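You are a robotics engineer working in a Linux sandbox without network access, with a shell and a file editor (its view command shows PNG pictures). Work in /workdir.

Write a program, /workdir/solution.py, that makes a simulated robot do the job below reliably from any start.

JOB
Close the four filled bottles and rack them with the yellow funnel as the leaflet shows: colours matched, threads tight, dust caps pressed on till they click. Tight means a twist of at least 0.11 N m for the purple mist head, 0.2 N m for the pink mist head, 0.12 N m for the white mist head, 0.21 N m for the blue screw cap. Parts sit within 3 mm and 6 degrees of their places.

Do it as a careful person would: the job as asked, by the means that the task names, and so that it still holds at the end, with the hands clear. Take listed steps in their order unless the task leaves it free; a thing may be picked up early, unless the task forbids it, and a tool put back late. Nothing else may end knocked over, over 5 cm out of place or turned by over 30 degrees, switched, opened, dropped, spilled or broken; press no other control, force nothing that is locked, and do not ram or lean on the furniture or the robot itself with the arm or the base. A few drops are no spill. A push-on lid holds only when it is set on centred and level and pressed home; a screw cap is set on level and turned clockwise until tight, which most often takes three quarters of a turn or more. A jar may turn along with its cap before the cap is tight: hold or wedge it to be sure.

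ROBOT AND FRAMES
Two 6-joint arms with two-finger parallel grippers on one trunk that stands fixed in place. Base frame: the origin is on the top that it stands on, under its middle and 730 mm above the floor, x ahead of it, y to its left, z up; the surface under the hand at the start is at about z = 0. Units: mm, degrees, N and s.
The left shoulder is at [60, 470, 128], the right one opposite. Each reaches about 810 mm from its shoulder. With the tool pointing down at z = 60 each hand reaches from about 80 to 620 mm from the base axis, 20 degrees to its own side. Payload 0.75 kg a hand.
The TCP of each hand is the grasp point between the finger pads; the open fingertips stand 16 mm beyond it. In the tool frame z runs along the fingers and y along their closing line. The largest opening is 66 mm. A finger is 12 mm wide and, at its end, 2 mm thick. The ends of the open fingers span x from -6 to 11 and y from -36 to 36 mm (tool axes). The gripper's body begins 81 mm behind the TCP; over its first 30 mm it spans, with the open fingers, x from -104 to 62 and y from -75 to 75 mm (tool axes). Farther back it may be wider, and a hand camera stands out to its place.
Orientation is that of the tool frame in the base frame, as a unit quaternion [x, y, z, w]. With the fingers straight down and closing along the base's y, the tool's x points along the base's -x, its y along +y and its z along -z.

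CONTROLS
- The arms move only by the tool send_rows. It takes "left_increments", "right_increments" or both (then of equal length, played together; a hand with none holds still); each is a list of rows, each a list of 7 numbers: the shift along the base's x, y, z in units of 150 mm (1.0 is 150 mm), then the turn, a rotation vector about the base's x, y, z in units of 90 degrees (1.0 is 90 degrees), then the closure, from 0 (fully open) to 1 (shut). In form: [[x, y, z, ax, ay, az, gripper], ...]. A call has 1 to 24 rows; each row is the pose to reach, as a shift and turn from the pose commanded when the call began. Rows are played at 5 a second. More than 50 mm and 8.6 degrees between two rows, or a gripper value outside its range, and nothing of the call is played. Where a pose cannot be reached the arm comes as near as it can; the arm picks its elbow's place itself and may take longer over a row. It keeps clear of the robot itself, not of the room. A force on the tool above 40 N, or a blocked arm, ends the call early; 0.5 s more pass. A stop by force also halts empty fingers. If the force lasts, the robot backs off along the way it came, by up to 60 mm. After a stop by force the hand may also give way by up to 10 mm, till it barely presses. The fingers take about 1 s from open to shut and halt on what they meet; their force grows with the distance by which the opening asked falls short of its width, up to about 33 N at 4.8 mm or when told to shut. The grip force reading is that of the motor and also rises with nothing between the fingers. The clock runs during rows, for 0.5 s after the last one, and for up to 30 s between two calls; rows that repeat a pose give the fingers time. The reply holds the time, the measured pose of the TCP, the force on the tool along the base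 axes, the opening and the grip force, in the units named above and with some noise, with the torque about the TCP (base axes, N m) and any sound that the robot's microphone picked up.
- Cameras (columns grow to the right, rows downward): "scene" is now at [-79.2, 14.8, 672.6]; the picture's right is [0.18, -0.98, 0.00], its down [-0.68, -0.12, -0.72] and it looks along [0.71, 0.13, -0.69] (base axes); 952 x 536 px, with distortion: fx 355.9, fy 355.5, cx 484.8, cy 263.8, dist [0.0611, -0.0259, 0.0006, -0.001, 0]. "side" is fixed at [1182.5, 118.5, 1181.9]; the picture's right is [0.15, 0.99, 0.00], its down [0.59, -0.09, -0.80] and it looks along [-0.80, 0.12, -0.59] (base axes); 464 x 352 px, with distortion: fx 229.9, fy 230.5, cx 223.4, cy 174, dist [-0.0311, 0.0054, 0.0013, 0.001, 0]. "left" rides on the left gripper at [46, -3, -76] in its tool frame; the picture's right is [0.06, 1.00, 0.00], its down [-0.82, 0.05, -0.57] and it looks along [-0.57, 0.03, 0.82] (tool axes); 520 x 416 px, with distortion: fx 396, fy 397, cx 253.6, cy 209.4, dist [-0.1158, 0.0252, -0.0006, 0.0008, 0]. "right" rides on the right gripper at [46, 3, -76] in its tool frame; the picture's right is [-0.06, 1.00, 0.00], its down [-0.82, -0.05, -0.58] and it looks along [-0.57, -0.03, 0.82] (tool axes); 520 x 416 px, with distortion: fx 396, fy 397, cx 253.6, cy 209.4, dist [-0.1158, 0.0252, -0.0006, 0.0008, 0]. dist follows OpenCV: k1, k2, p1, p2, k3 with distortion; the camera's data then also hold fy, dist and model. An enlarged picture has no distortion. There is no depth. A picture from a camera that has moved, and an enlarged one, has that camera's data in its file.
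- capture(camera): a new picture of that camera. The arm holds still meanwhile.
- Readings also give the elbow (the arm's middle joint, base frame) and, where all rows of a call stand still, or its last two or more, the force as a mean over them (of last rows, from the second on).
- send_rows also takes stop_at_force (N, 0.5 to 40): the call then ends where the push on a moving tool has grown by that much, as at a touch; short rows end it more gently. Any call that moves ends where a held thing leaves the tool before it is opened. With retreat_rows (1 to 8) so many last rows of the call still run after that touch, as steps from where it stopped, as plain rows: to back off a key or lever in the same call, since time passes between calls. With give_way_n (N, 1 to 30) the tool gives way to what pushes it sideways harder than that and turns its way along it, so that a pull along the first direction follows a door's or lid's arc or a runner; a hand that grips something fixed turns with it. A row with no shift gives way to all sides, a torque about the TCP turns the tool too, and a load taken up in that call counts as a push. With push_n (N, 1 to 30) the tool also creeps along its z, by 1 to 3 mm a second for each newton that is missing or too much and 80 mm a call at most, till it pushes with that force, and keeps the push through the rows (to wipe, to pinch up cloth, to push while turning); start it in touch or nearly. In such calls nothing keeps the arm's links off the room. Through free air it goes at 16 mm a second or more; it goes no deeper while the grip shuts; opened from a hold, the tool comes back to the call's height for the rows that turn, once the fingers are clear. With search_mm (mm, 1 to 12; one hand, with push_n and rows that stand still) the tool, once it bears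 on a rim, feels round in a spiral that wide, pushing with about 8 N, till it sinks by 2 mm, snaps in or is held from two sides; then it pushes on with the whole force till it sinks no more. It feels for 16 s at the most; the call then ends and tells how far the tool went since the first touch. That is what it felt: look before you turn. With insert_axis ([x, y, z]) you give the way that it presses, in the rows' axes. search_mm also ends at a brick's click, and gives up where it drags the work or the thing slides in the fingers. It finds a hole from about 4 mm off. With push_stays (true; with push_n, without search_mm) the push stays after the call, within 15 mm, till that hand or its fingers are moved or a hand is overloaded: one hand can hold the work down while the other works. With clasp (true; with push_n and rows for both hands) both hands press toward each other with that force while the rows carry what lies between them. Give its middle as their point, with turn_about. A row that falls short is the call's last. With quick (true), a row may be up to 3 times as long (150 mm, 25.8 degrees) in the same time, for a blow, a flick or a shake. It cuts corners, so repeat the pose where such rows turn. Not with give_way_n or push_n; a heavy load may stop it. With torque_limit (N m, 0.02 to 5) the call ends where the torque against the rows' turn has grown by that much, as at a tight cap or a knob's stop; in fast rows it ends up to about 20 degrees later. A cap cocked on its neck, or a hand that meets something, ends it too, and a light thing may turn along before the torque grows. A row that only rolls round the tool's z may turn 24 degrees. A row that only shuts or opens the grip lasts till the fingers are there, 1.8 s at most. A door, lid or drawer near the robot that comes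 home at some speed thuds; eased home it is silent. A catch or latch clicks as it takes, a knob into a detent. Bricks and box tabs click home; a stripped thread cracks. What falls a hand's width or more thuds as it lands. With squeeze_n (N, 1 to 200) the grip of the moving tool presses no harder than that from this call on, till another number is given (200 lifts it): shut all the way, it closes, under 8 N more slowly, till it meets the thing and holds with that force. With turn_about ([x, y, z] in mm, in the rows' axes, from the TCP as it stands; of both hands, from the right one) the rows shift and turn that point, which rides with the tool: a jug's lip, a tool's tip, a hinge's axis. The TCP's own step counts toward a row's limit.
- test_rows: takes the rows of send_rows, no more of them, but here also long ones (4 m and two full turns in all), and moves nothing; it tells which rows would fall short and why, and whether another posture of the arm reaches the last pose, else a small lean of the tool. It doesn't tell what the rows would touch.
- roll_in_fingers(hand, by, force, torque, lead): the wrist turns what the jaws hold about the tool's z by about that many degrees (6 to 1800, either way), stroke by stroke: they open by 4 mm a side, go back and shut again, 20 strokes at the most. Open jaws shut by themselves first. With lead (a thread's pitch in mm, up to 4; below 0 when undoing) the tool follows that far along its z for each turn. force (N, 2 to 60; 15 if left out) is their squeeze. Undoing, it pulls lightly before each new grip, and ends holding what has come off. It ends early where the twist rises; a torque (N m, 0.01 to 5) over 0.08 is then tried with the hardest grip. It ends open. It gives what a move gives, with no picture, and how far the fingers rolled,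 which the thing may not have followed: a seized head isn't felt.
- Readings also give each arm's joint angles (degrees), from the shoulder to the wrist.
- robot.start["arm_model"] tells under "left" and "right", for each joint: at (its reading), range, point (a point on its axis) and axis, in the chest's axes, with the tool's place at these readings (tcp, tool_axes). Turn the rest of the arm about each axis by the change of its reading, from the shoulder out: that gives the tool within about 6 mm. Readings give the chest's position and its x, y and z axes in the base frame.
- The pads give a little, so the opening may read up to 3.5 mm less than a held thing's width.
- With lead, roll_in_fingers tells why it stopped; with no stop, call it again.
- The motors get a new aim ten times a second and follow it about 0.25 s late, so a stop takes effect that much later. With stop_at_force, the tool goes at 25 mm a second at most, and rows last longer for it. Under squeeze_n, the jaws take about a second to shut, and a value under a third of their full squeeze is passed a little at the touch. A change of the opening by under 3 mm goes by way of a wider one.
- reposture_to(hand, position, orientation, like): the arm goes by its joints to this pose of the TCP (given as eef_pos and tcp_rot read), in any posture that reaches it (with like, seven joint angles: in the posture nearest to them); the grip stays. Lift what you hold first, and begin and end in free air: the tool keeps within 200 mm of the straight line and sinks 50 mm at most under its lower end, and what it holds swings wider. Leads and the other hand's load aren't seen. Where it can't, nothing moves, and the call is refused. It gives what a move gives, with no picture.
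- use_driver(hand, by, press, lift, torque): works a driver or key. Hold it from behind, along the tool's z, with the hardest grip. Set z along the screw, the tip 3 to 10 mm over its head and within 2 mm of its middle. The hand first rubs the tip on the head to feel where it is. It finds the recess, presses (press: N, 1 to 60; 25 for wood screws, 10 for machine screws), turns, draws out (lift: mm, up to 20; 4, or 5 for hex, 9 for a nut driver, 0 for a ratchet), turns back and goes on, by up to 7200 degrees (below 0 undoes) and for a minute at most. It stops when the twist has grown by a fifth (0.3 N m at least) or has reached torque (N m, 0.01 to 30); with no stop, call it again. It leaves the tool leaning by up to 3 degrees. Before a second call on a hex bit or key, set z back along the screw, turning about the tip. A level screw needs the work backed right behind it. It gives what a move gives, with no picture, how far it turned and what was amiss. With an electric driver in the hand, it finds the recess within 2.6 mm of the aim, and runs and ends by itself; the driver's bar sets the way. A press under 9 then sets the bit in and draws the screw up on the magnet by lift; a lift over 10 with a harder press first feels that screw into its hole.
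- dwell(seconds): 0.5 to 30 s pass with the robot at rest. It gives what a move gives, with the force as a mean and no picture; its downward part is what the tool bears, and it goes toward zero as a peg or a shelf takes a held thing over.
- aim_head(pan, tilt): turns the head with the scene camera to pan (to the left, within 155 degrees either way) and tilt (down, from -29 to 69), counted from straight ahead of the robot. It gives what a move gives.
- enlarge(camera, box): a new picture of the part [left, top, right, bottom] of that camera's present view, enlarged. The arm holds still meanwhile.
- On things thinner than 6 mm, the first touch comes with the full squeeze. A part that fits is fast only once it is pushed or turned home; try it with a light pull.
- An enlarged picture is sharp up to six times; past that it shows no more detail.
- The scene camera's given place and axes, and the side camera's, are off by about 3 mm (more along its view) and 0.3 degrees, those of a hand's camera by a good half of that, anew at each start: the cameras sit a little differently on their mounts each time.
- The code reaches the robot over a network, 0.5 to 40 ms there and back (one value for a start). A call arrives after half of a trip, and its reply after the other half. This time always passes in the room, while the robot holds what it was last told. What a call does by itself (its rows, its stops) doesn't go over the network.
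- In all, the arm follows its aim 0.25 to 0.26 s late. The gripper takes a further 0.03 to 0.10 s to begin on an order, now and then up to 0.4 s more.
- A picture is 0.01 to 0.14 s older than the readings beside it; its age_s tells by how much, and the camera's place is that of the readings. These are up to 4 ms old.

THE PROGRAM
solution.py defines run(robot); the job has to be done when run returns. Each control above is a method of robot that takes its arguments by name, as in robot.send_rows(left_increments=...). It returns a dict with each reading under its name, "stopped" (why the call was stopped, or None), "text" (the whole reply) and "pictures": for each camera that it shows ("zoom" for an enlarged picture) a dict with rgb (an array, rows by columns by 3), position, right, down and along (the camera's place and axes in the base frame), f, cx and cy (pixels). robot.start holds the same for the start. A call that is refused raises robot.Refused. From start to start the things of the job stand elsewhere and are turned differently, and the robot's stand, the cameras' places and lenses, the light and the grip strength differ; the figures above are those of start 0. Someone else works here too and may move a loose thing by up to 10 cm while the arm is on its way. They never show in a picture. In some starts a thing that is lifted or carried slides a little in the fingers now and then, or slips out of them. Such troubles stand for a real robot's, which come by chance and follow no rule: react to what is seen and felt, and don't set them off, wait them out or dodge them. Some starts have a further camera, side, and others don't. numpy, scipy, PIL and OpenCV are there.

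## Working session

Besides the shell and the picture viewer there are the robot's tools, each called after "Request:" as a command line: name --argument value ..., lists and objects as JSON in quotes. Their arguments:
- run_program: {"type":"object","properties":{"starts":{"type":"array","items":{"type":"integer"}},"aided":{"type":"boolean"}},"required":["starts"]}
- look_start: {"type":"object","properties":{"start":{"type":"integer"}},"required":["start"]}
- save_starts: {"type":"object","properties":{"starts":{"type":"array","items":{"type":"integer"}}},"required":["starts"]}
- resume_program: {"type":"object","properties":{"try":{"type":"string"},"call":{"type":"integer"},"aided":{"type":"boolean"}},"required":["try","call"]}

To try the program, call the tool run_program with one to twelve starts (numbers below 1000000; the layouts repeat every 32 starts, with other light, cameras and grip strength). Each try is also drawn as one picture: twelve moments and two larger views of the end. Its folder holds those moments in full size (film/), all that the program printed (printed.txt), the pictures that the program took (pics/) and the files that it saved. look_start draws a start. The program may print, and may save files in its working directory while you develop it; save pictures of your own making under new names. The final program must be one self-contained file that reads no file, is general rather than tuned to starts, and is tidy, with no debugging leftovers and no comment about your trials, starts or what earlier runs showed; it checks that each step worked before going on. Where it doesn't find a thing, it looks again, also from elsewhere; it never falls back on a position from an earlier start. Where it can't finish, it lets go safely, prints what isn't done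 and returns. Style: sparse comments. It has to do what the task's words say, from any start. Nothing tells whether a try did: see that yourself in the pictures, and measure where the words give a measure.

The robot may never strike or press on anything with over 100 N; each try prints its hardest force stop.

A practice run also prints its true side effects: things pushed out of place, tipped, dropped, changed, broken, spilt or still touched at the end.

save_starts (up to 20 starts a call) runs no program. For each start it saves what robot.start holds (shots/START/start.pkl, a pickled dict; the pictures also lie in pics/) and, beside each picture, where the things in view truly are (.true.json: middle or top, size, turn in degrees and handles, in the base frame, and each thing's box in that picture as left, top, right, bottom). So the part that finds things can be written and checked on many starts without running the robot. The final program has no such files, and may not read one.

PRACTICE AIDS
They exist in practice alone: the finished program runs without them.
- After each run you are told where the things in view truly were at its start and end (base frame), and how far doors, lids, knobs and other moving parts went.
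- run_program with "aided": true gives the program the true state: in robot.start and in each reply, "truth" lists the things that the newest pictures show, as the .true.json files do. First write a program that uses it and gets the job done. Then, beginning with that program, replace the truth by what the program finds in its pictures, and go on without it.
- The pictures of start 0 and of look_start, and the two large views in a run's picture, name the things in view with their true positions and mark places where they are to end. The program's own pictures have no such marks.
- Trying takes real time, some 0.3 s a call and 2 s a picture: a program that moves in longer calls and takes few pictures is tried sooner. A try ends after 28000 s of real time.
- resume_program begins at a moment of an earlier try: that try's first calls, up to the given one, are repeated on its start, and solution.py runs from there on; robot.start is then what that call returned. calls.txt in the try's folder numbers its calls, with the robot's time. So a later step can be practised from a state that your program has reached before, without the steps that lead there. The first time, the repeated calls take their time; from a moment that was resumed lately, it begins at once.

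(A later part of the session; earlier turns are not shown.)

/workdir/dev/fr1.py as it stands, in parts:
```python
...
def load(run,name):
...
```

View /workdir/runs/037_start305/film.png

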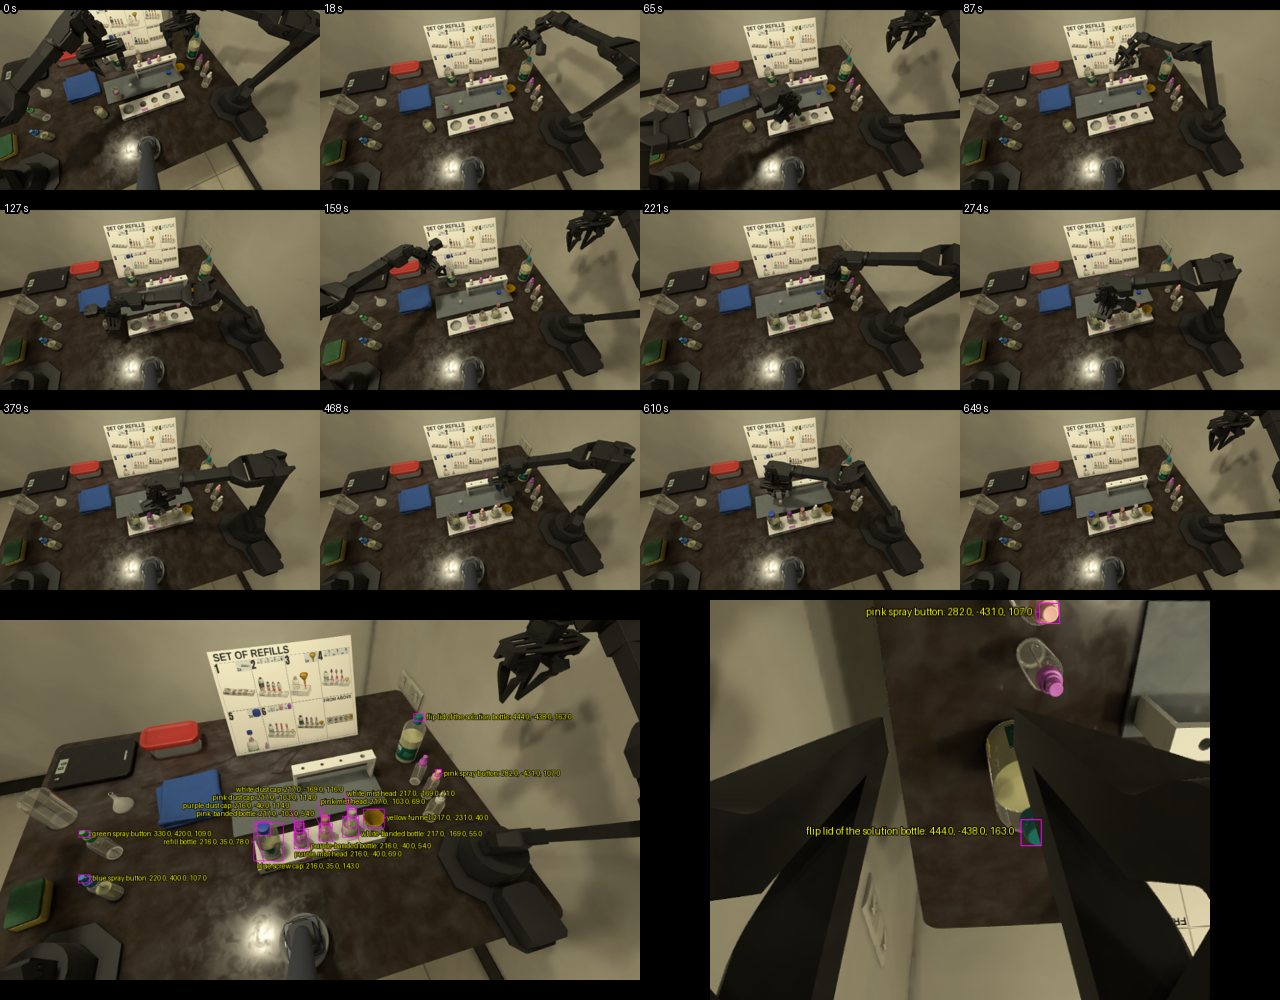

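View /workdir/runs/037_start301/film.png

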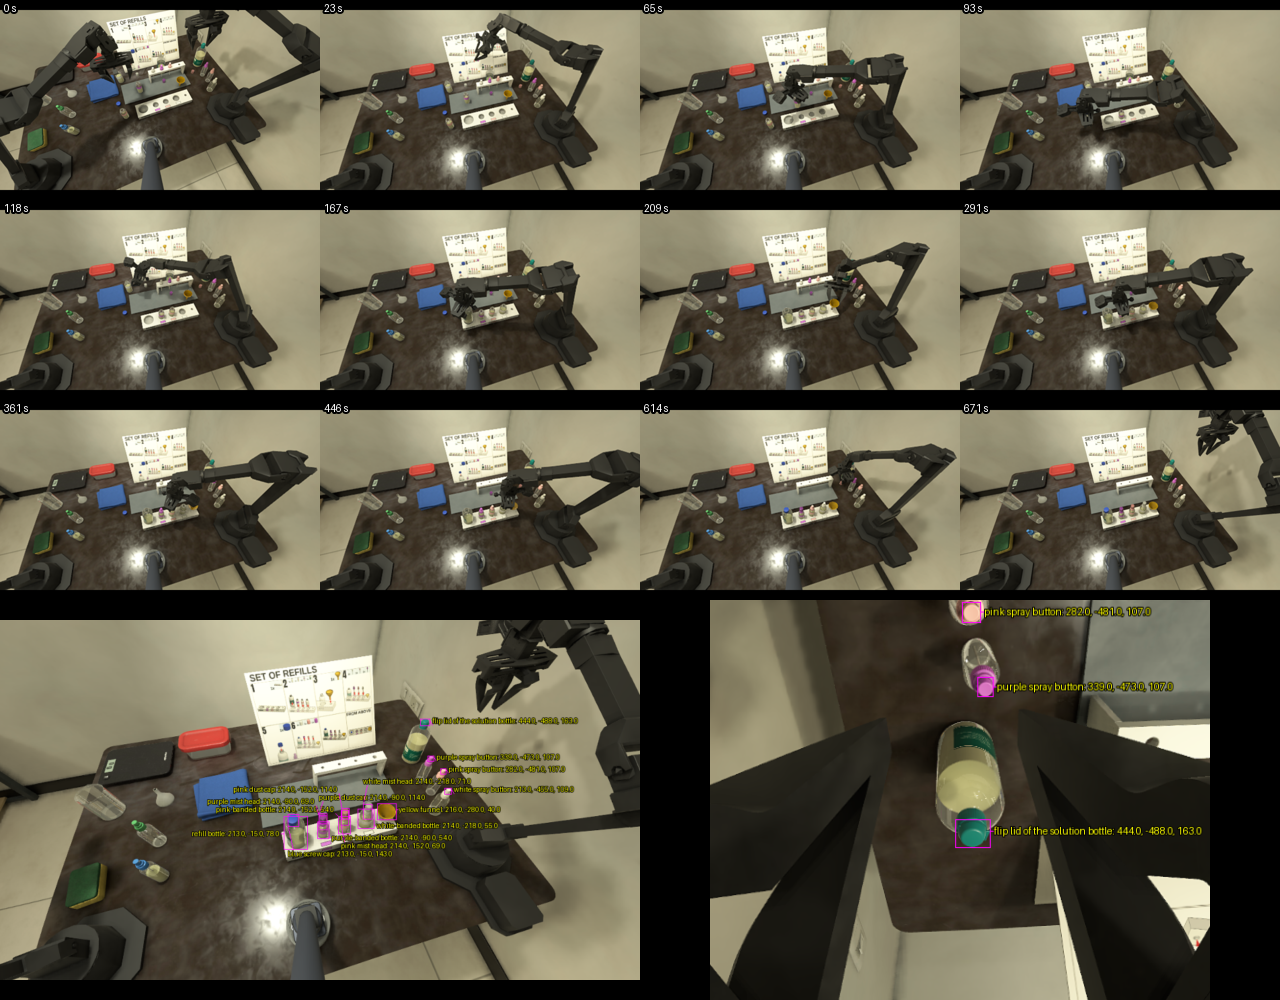

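```bash
cd /workdir && for s in 301 305 310 311; do echo "== $s"; cat runs/037_start$s/printed.txt; done; cmp solution.py runs/037_start305/solution.py && echo same_as_run
```

```text
== 301
the yellow funnel is not where it should be
All four bottles are closed and racked with the funnel.
== 305
All four bottles are closed and racked with the funnel.
== 310
the pink dust cap is not where it should be
All four bottles are closed and racked with the funnel.
== 311
the fingers did not get round the blue screw cap
All four bottles are closed and racked with the funnel.
same_as_run
```

```bash
cd /workdir && ls runs/037_start305/film runs/037_start305/pics | grep -v "left\|right" | head -80; cat py
```

```text
runs/037_start305/film:
00_0s.png
01_18s.png
02_65s.png
03_87s.png
04_127s.png
05_159s.png
06_221s.png
07_274s.png
08_379s.png
09_468s.png
10_610s.png
11_649s.png

runs/037_start305/pics:
000_scene.json
000_scene.png
000_side.json
000_side.png
006_scene.json
006_scene.png
007_zoom.json
007_zoom.png
008_zoom.json
008_zoom.png
009_zoom.json
009_zoom.png
033_zoom.json
033_zoom.png
046_zoom.json
046_zoom.png
060_zoom.json
060_zoom.png
066_zoom.json
066_zoom.png
080_zoom.json
080_zoom.png
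094_zoom.json
094_zoom.png
099_zoom.json
099_zoom.png
116_zoom.json
116_zoom.png
127_zoom.json
127_zoom.png
132_zoom.json
132_zoom.png
146_zoom.json
146_zoom.png
168_zoom.json
168_zoom.png
173_zoom.json
173_zoom.png
186_zoom.json
186_zoom.png
197_zoom.json
197_zoom.png
201_zoom.json
201_zoom.png
215_zoom.json
215_zoom.png
256_zoom.json
256_zoom.png
260_zoom.json
260_zoom.png
272_zoom.json
272_zoom.png
317_zoom.json
317_zoom.png
321_zoom.json
321_zoom.png
331_zoom.json
331_zoom.png
365_zoom.json
365_zoom.png
370_zoom.json
370_zoom.png
373_zoom.json
373_zoom.png
388_zoom.json
#!/bin/bash
cd /workdir; PYTHONPATH=/workdir/dev:$PYTHONPATH OMP_NUM_THREADS=1 OPENBLAS_NUM_THREADS=1 exec timeout ${T:-280} python3 "$@"
```

```bash
cd /workdir && grep -n "aim_head\|enlarge" runs/037_start305/calls.txt | grep -v "'left'\|'right'\|\"left\"\|\"right\"" | cut -c1-200 | head -60
```

```text
3:3 4.9 s aim_head
6:6 7.6 s enlarge
7:7 8.2 s enlarge
8:8 8.3 s enlarge
27:27 48.1 s enlarge
38:38 61.2 s enlarge
50:50 75.3 s enlarge
54:54 84.9 s enlarge
65:65 99.8 s enlarge
77:77 113.6 s enlarge
81:81 120.7 s enlarge
96:96 139.3 s enlarge
105:105 149.6 s enlarge
109:109 159.5 s enlarge
122:122 177.4 s enlarge
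141:141 200.6 s enlarge
145:145 208.9 s enlarge
157:157 223.3 s enlarge
167:167 233.4 s enlarge
171:171 237.3 s enlarge
184:184 253.5 s enlarge
221:221 305.2 s enlarge
225:225 310.9 s enlarge
236:236 324.8 s enlarge
278:278 383.4 s enlarge
282:282 388.3 s enlarge
291:291 400.0 s enlarge
323:323 446.6 s enlarge
328:328 452.7 s enlarge
331:331 456.5 s enlarge
345:345 473.5 s enlarge
386:386 527.2 s enlarge
390:390 534.1 s enlarge
401:401 548.0 s enlarge
417:417 564.9 s enlarge
421:421 573.2 s enlarge
433:433 587.9 s enlarge
446:446 601.3 s enlarge
450:450 610.4 s enlarge
460:460 622.1 s enlarge
477:477 640.0 s enlarge
```

```bash
cd /workdir && cat > /tmp/rackshift.py <<'E'
import glob, json, cv2, numpy as np, sys
d='runs/037_start305/pics/'
fs=sorted(glob.glob(d+'*_zoom.json'))
print(json.load(open(fs[0])))
for f in fs[:4]+fs[-3:]:
    j=json.load(open(f)); im=cv2.imread(f[:-5]+'.png'); print(f, im.shape, j.get('position'), j.get('f'))
E
./py /tmp/rackshift.py; sed -n 12,78p solution.py
```

```text
{'position': [-90.4, -18.7, 657.6], 'right': [-0.2598, -0.9657, 0.0], 'down': [-0.7914, 0.2129, -0.573], 'along': [0.5533, -0.1489, -0.8196], 'f': 898.0, 'cx': 519.8, 'cy': 225.0, 'age_s': 0.104}
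runs/037_start305/pics/007_zoom.json (537, 952, 3) [-90.4, -18.7, 657.6] 898.0
runs/037_start305/pics/008_zoom.json (537, 952, 3) [-90.4, -18.7, 657.6] 932.9
runs/037_start305/pics/009_zoom.json (537, 952, 3) [-90.4, -18.7, 657.6] 860.2
runs/037_start305/pics/033_zoom.json (537, 952, 3) [-90.4, -18.7, 657.6] 894.2
runs/037_start305/pics/498_zoom.json (537, 952, 3) [-90.4, -18.7, 657.6] 894.2
runs/037_start305/pics/508_zoom.json (537, 952, 3) [-90.4, -18.7, 657.6] 894.2
runs/037_start305/pics/525_zoom.json (537, 952, 3) [-90.4, -18.7, 657.6] 894.2
UP = np.array([0.0, 0.0, 1.0])
DOWN = np.diag([-1.0, 1.0, -1.0])
rad = np.radians


class Trouble(Exception):
    """A step did not work."""


class Lost(Trouble):
    """A part is not where it should be."""


class Misfit(Trouble):
    """A part does not go onto its seat."""


def norm(v):
    return np.linalg.norm(v, axis=-1)


def unit(v):
    v = np.asarray(v, float)
    return v / (norm(v)[..., None] + 1e-12)


def vec(*v):
    return np.array(v, float)


def flip(R):
    return np.swapaxes(R, -1, -2)


def apply(R, v):
    return (R @ np.asarray(v, float)[..., None])[..., 0]


def turn(w):
    w = np.array(w, float)
    return Rotation.from_rotvec(w.reshape(-1, 3)).as_matrix().reshape(w.shape + (3,))


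def turn_of(R):
    return Rotation.from_matrix(R.reshape(-1, 3, 3)).as_rotvec().reshape(R.shape[:-1])


def about(axis, angle):
    angle = np.asarray(angle, float)
    i, j = (axis + 1) % 3, (axis + 2) % 3
    R = np.zeros(angle.shape + (3, 3))
    R[..., axis, axis] = 1
    R[..., i, i] = R[..., j, j] = np.cos(angle)
    R[..., j, i] = np.sin(angle)
    R[..., i, j] = -R[..., j, i]
    return R


def swing(a, b):
    """The least rotation that takes direction a to direction b."""
    w = np.cross(a, b)
    return turn(unit(w) * np.arctan2(norm(w), np.sum(a * b, -1))[..., None])


def angle_between(a, b):
    return np.degrees(np.arccos(np.clip(np.sum(unit(a) * unit(b), -1), -1, 1)))
```

```bash
cd /workdir && cat > /tmp/rackshift.py <<'E'
import glob, json, cv2, numpy as np, sys
def top(f, z, y0):
    j=json.load(open(f)); im=cv2.imread(f[:-5]+'.png')
    xs=np.arange(275,150,-0.25); ys=np.arange(y0+200,y0-200,-0.25)
    X,Y=np.meshgrid(xs,ys,indexing='ij')
    P=np.stack([X,Y,np.full_like(X,z)],-1)-np.array(j['position'])
    w=P@np.array(j['along'])
    u=P@np.array(j['right'])/w*j['f']+j['cx']; v=P@np.array(j['down'])/w*j['f']+j['cy']
    return cv2.remap(im,u.astype('f4'),v.astype('f4'),cv2.INTER_CUBIC)
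d='runs/037_start305/pics/'
fs=sorted(glob.glob(d+'*_zoom.json'))
ims=[top(f,40,-98) for f in fs]
cv2.imwrite('/tmp/rack305.png',np.vstack([ims[3],ims[-1]]))
def edge(im,c0,c1):
    g=im[:,c0:c1].astype(float).mean((1,2))
    dg=np.gradient(cv2.GaussianBlur(g[:,None],(1,0),0,sigmaY=2)[:,0])
    k=330+np.argmin(dg[330:]); return 275-0.25*k
for f,im in zip(fs,ims):
    print(f[-13:-5], [edge(im,c,c+100) for c in (200,750,1250)])
E
./py /tmp/rackshift.py
```

```text
007_zoom [np.float64(164.5), np.float64(181.25), np.float64(166.0)]
008_zoom [np.float64(175.5), np.float64(181.0), np.float64(165.75)]
009_zoom [np.float64(164.5), np.float64(181.25), np.float64(192.5)]
033_zoom [np.float64(164.5), np.float64(181.25), np.float64(166.0)]
046_zoom [np.float64(164.5), np.float64(181.25), np.float64(166.0)]
060_zoom [np.float64(164.5), np.float64(181.25), np.float64(166.0)]
066_zoom [np.float64(164.5), np.float64(181.25), np.float64(166.0)]
080_zoom [np.float64(164.5), np.float64(181.25), np.float64(166.0)]
094_zoom [np.float64(164.5), np.float64(181.25), np.float64(166.0)]
099_zoom [np.float64(161.25), np.float64(181.25), np.float64(166.0)]
116_zoom [np.float64(164.5), np.float64(181.25), np.float64(165.75)]
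127_zoom [np.float64(164.5), np.float64(181.25), np.float64(166.0)]
132_zoom [np.float64(164.5), np.float64(181.25), np.float64(166.0)]
146_zoom [np.float64(164.5), np.float64(181.25), np.float64(166.0)]
168_zoom [np.float64(164.5), np.float64(181.25), np.float64(166.0)]
173_zoom [np.float64(164.5), np.float64(181.25), np.float64(166.0)]
186_zoom [np.float64(164.5), np.float64(181.25), np.float64(166.0)]
197_zoom [np.float64(164.5), np.float64(181.25), np.float64(166.0)]
201_zoom [np.float64(164.5), np.float64(181.25), np.float64(166.0)]
215_zoom [np.float64(164.5), np.float64(170.5), np.float64(165.75)]
256_zoom [np.float64(165.25), np.float64(171.0), np.float64(166.0)]
260_zoom [np.float64(165.25), np.float64(181.5), np.float64(166.0)]
272_zoom [np.float64(165.0), np.float64(181.5), np.float64(165.75)]
317_zoom [np.float64(165.0), np.float64(171.0), np.float64(165.75)]
321_zoom [np.float64(165.0), np.float64(181.5), np.float64(166.0)]
331_zoom [np.float64(165.0), np.float64(181.5), np.float64(165.75)]
365_zoom [np.float64(165.25), np.float64(183.0), np.float64(168.5)]
370_zoom [np.float64(192.5), np.float64(192.5), np.float64(192.5)]
373_zoom [np.float64(165.25), np.float64(183.0), np.float64(168.5)]
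388_zoom [np.float64(165.25), np.float64(172.5), np.float64(168.5)]
431_zoom [np.float64(163.5), np.float64(183.75), np.float64(168.75)]
435_zoom [np.float64(166.75), np.float64(183.75), np.float64(168.5)]
447_zoom [np.float64(166.75), np.float64(183.75), np.float64(168.5)]
463_zoom [np.float64(166.75), np.float64(183.75), np.float64(168.75)]
467_zoom [np.float64(166.75), np.float64(183.75), np.float64(168.75)]
480_zoom [np.float64(166.75), np.float64(167.75), np.float64(168.5)]
493_zoom [np.float64(166.75), np.float64(167.75), np.float64(168.5)]
498_zoom [np.float64(166.75), np.float64(183.75), np.float64(168.75)]
508_zoom [np.float64(166.75), np.float64(183.75), np.float64(168.5)]
525_zoom [np.float64(166.75), np.float64(183.75), np.float64(168.5)]
```

View /tmp/rack305.png

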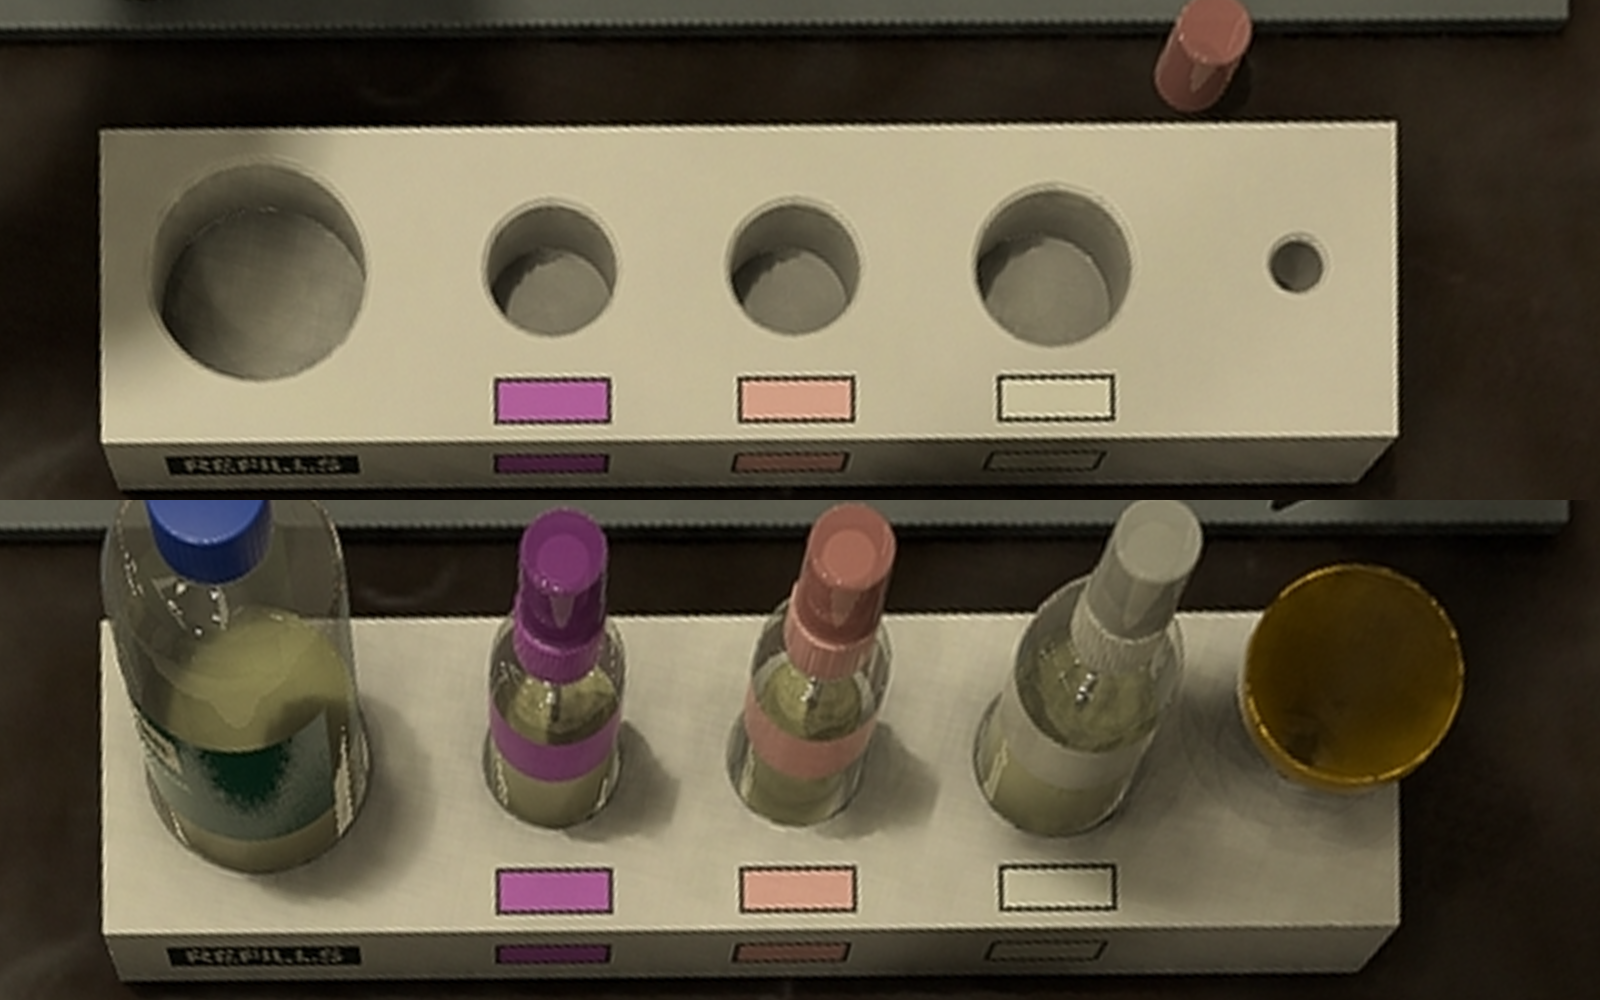

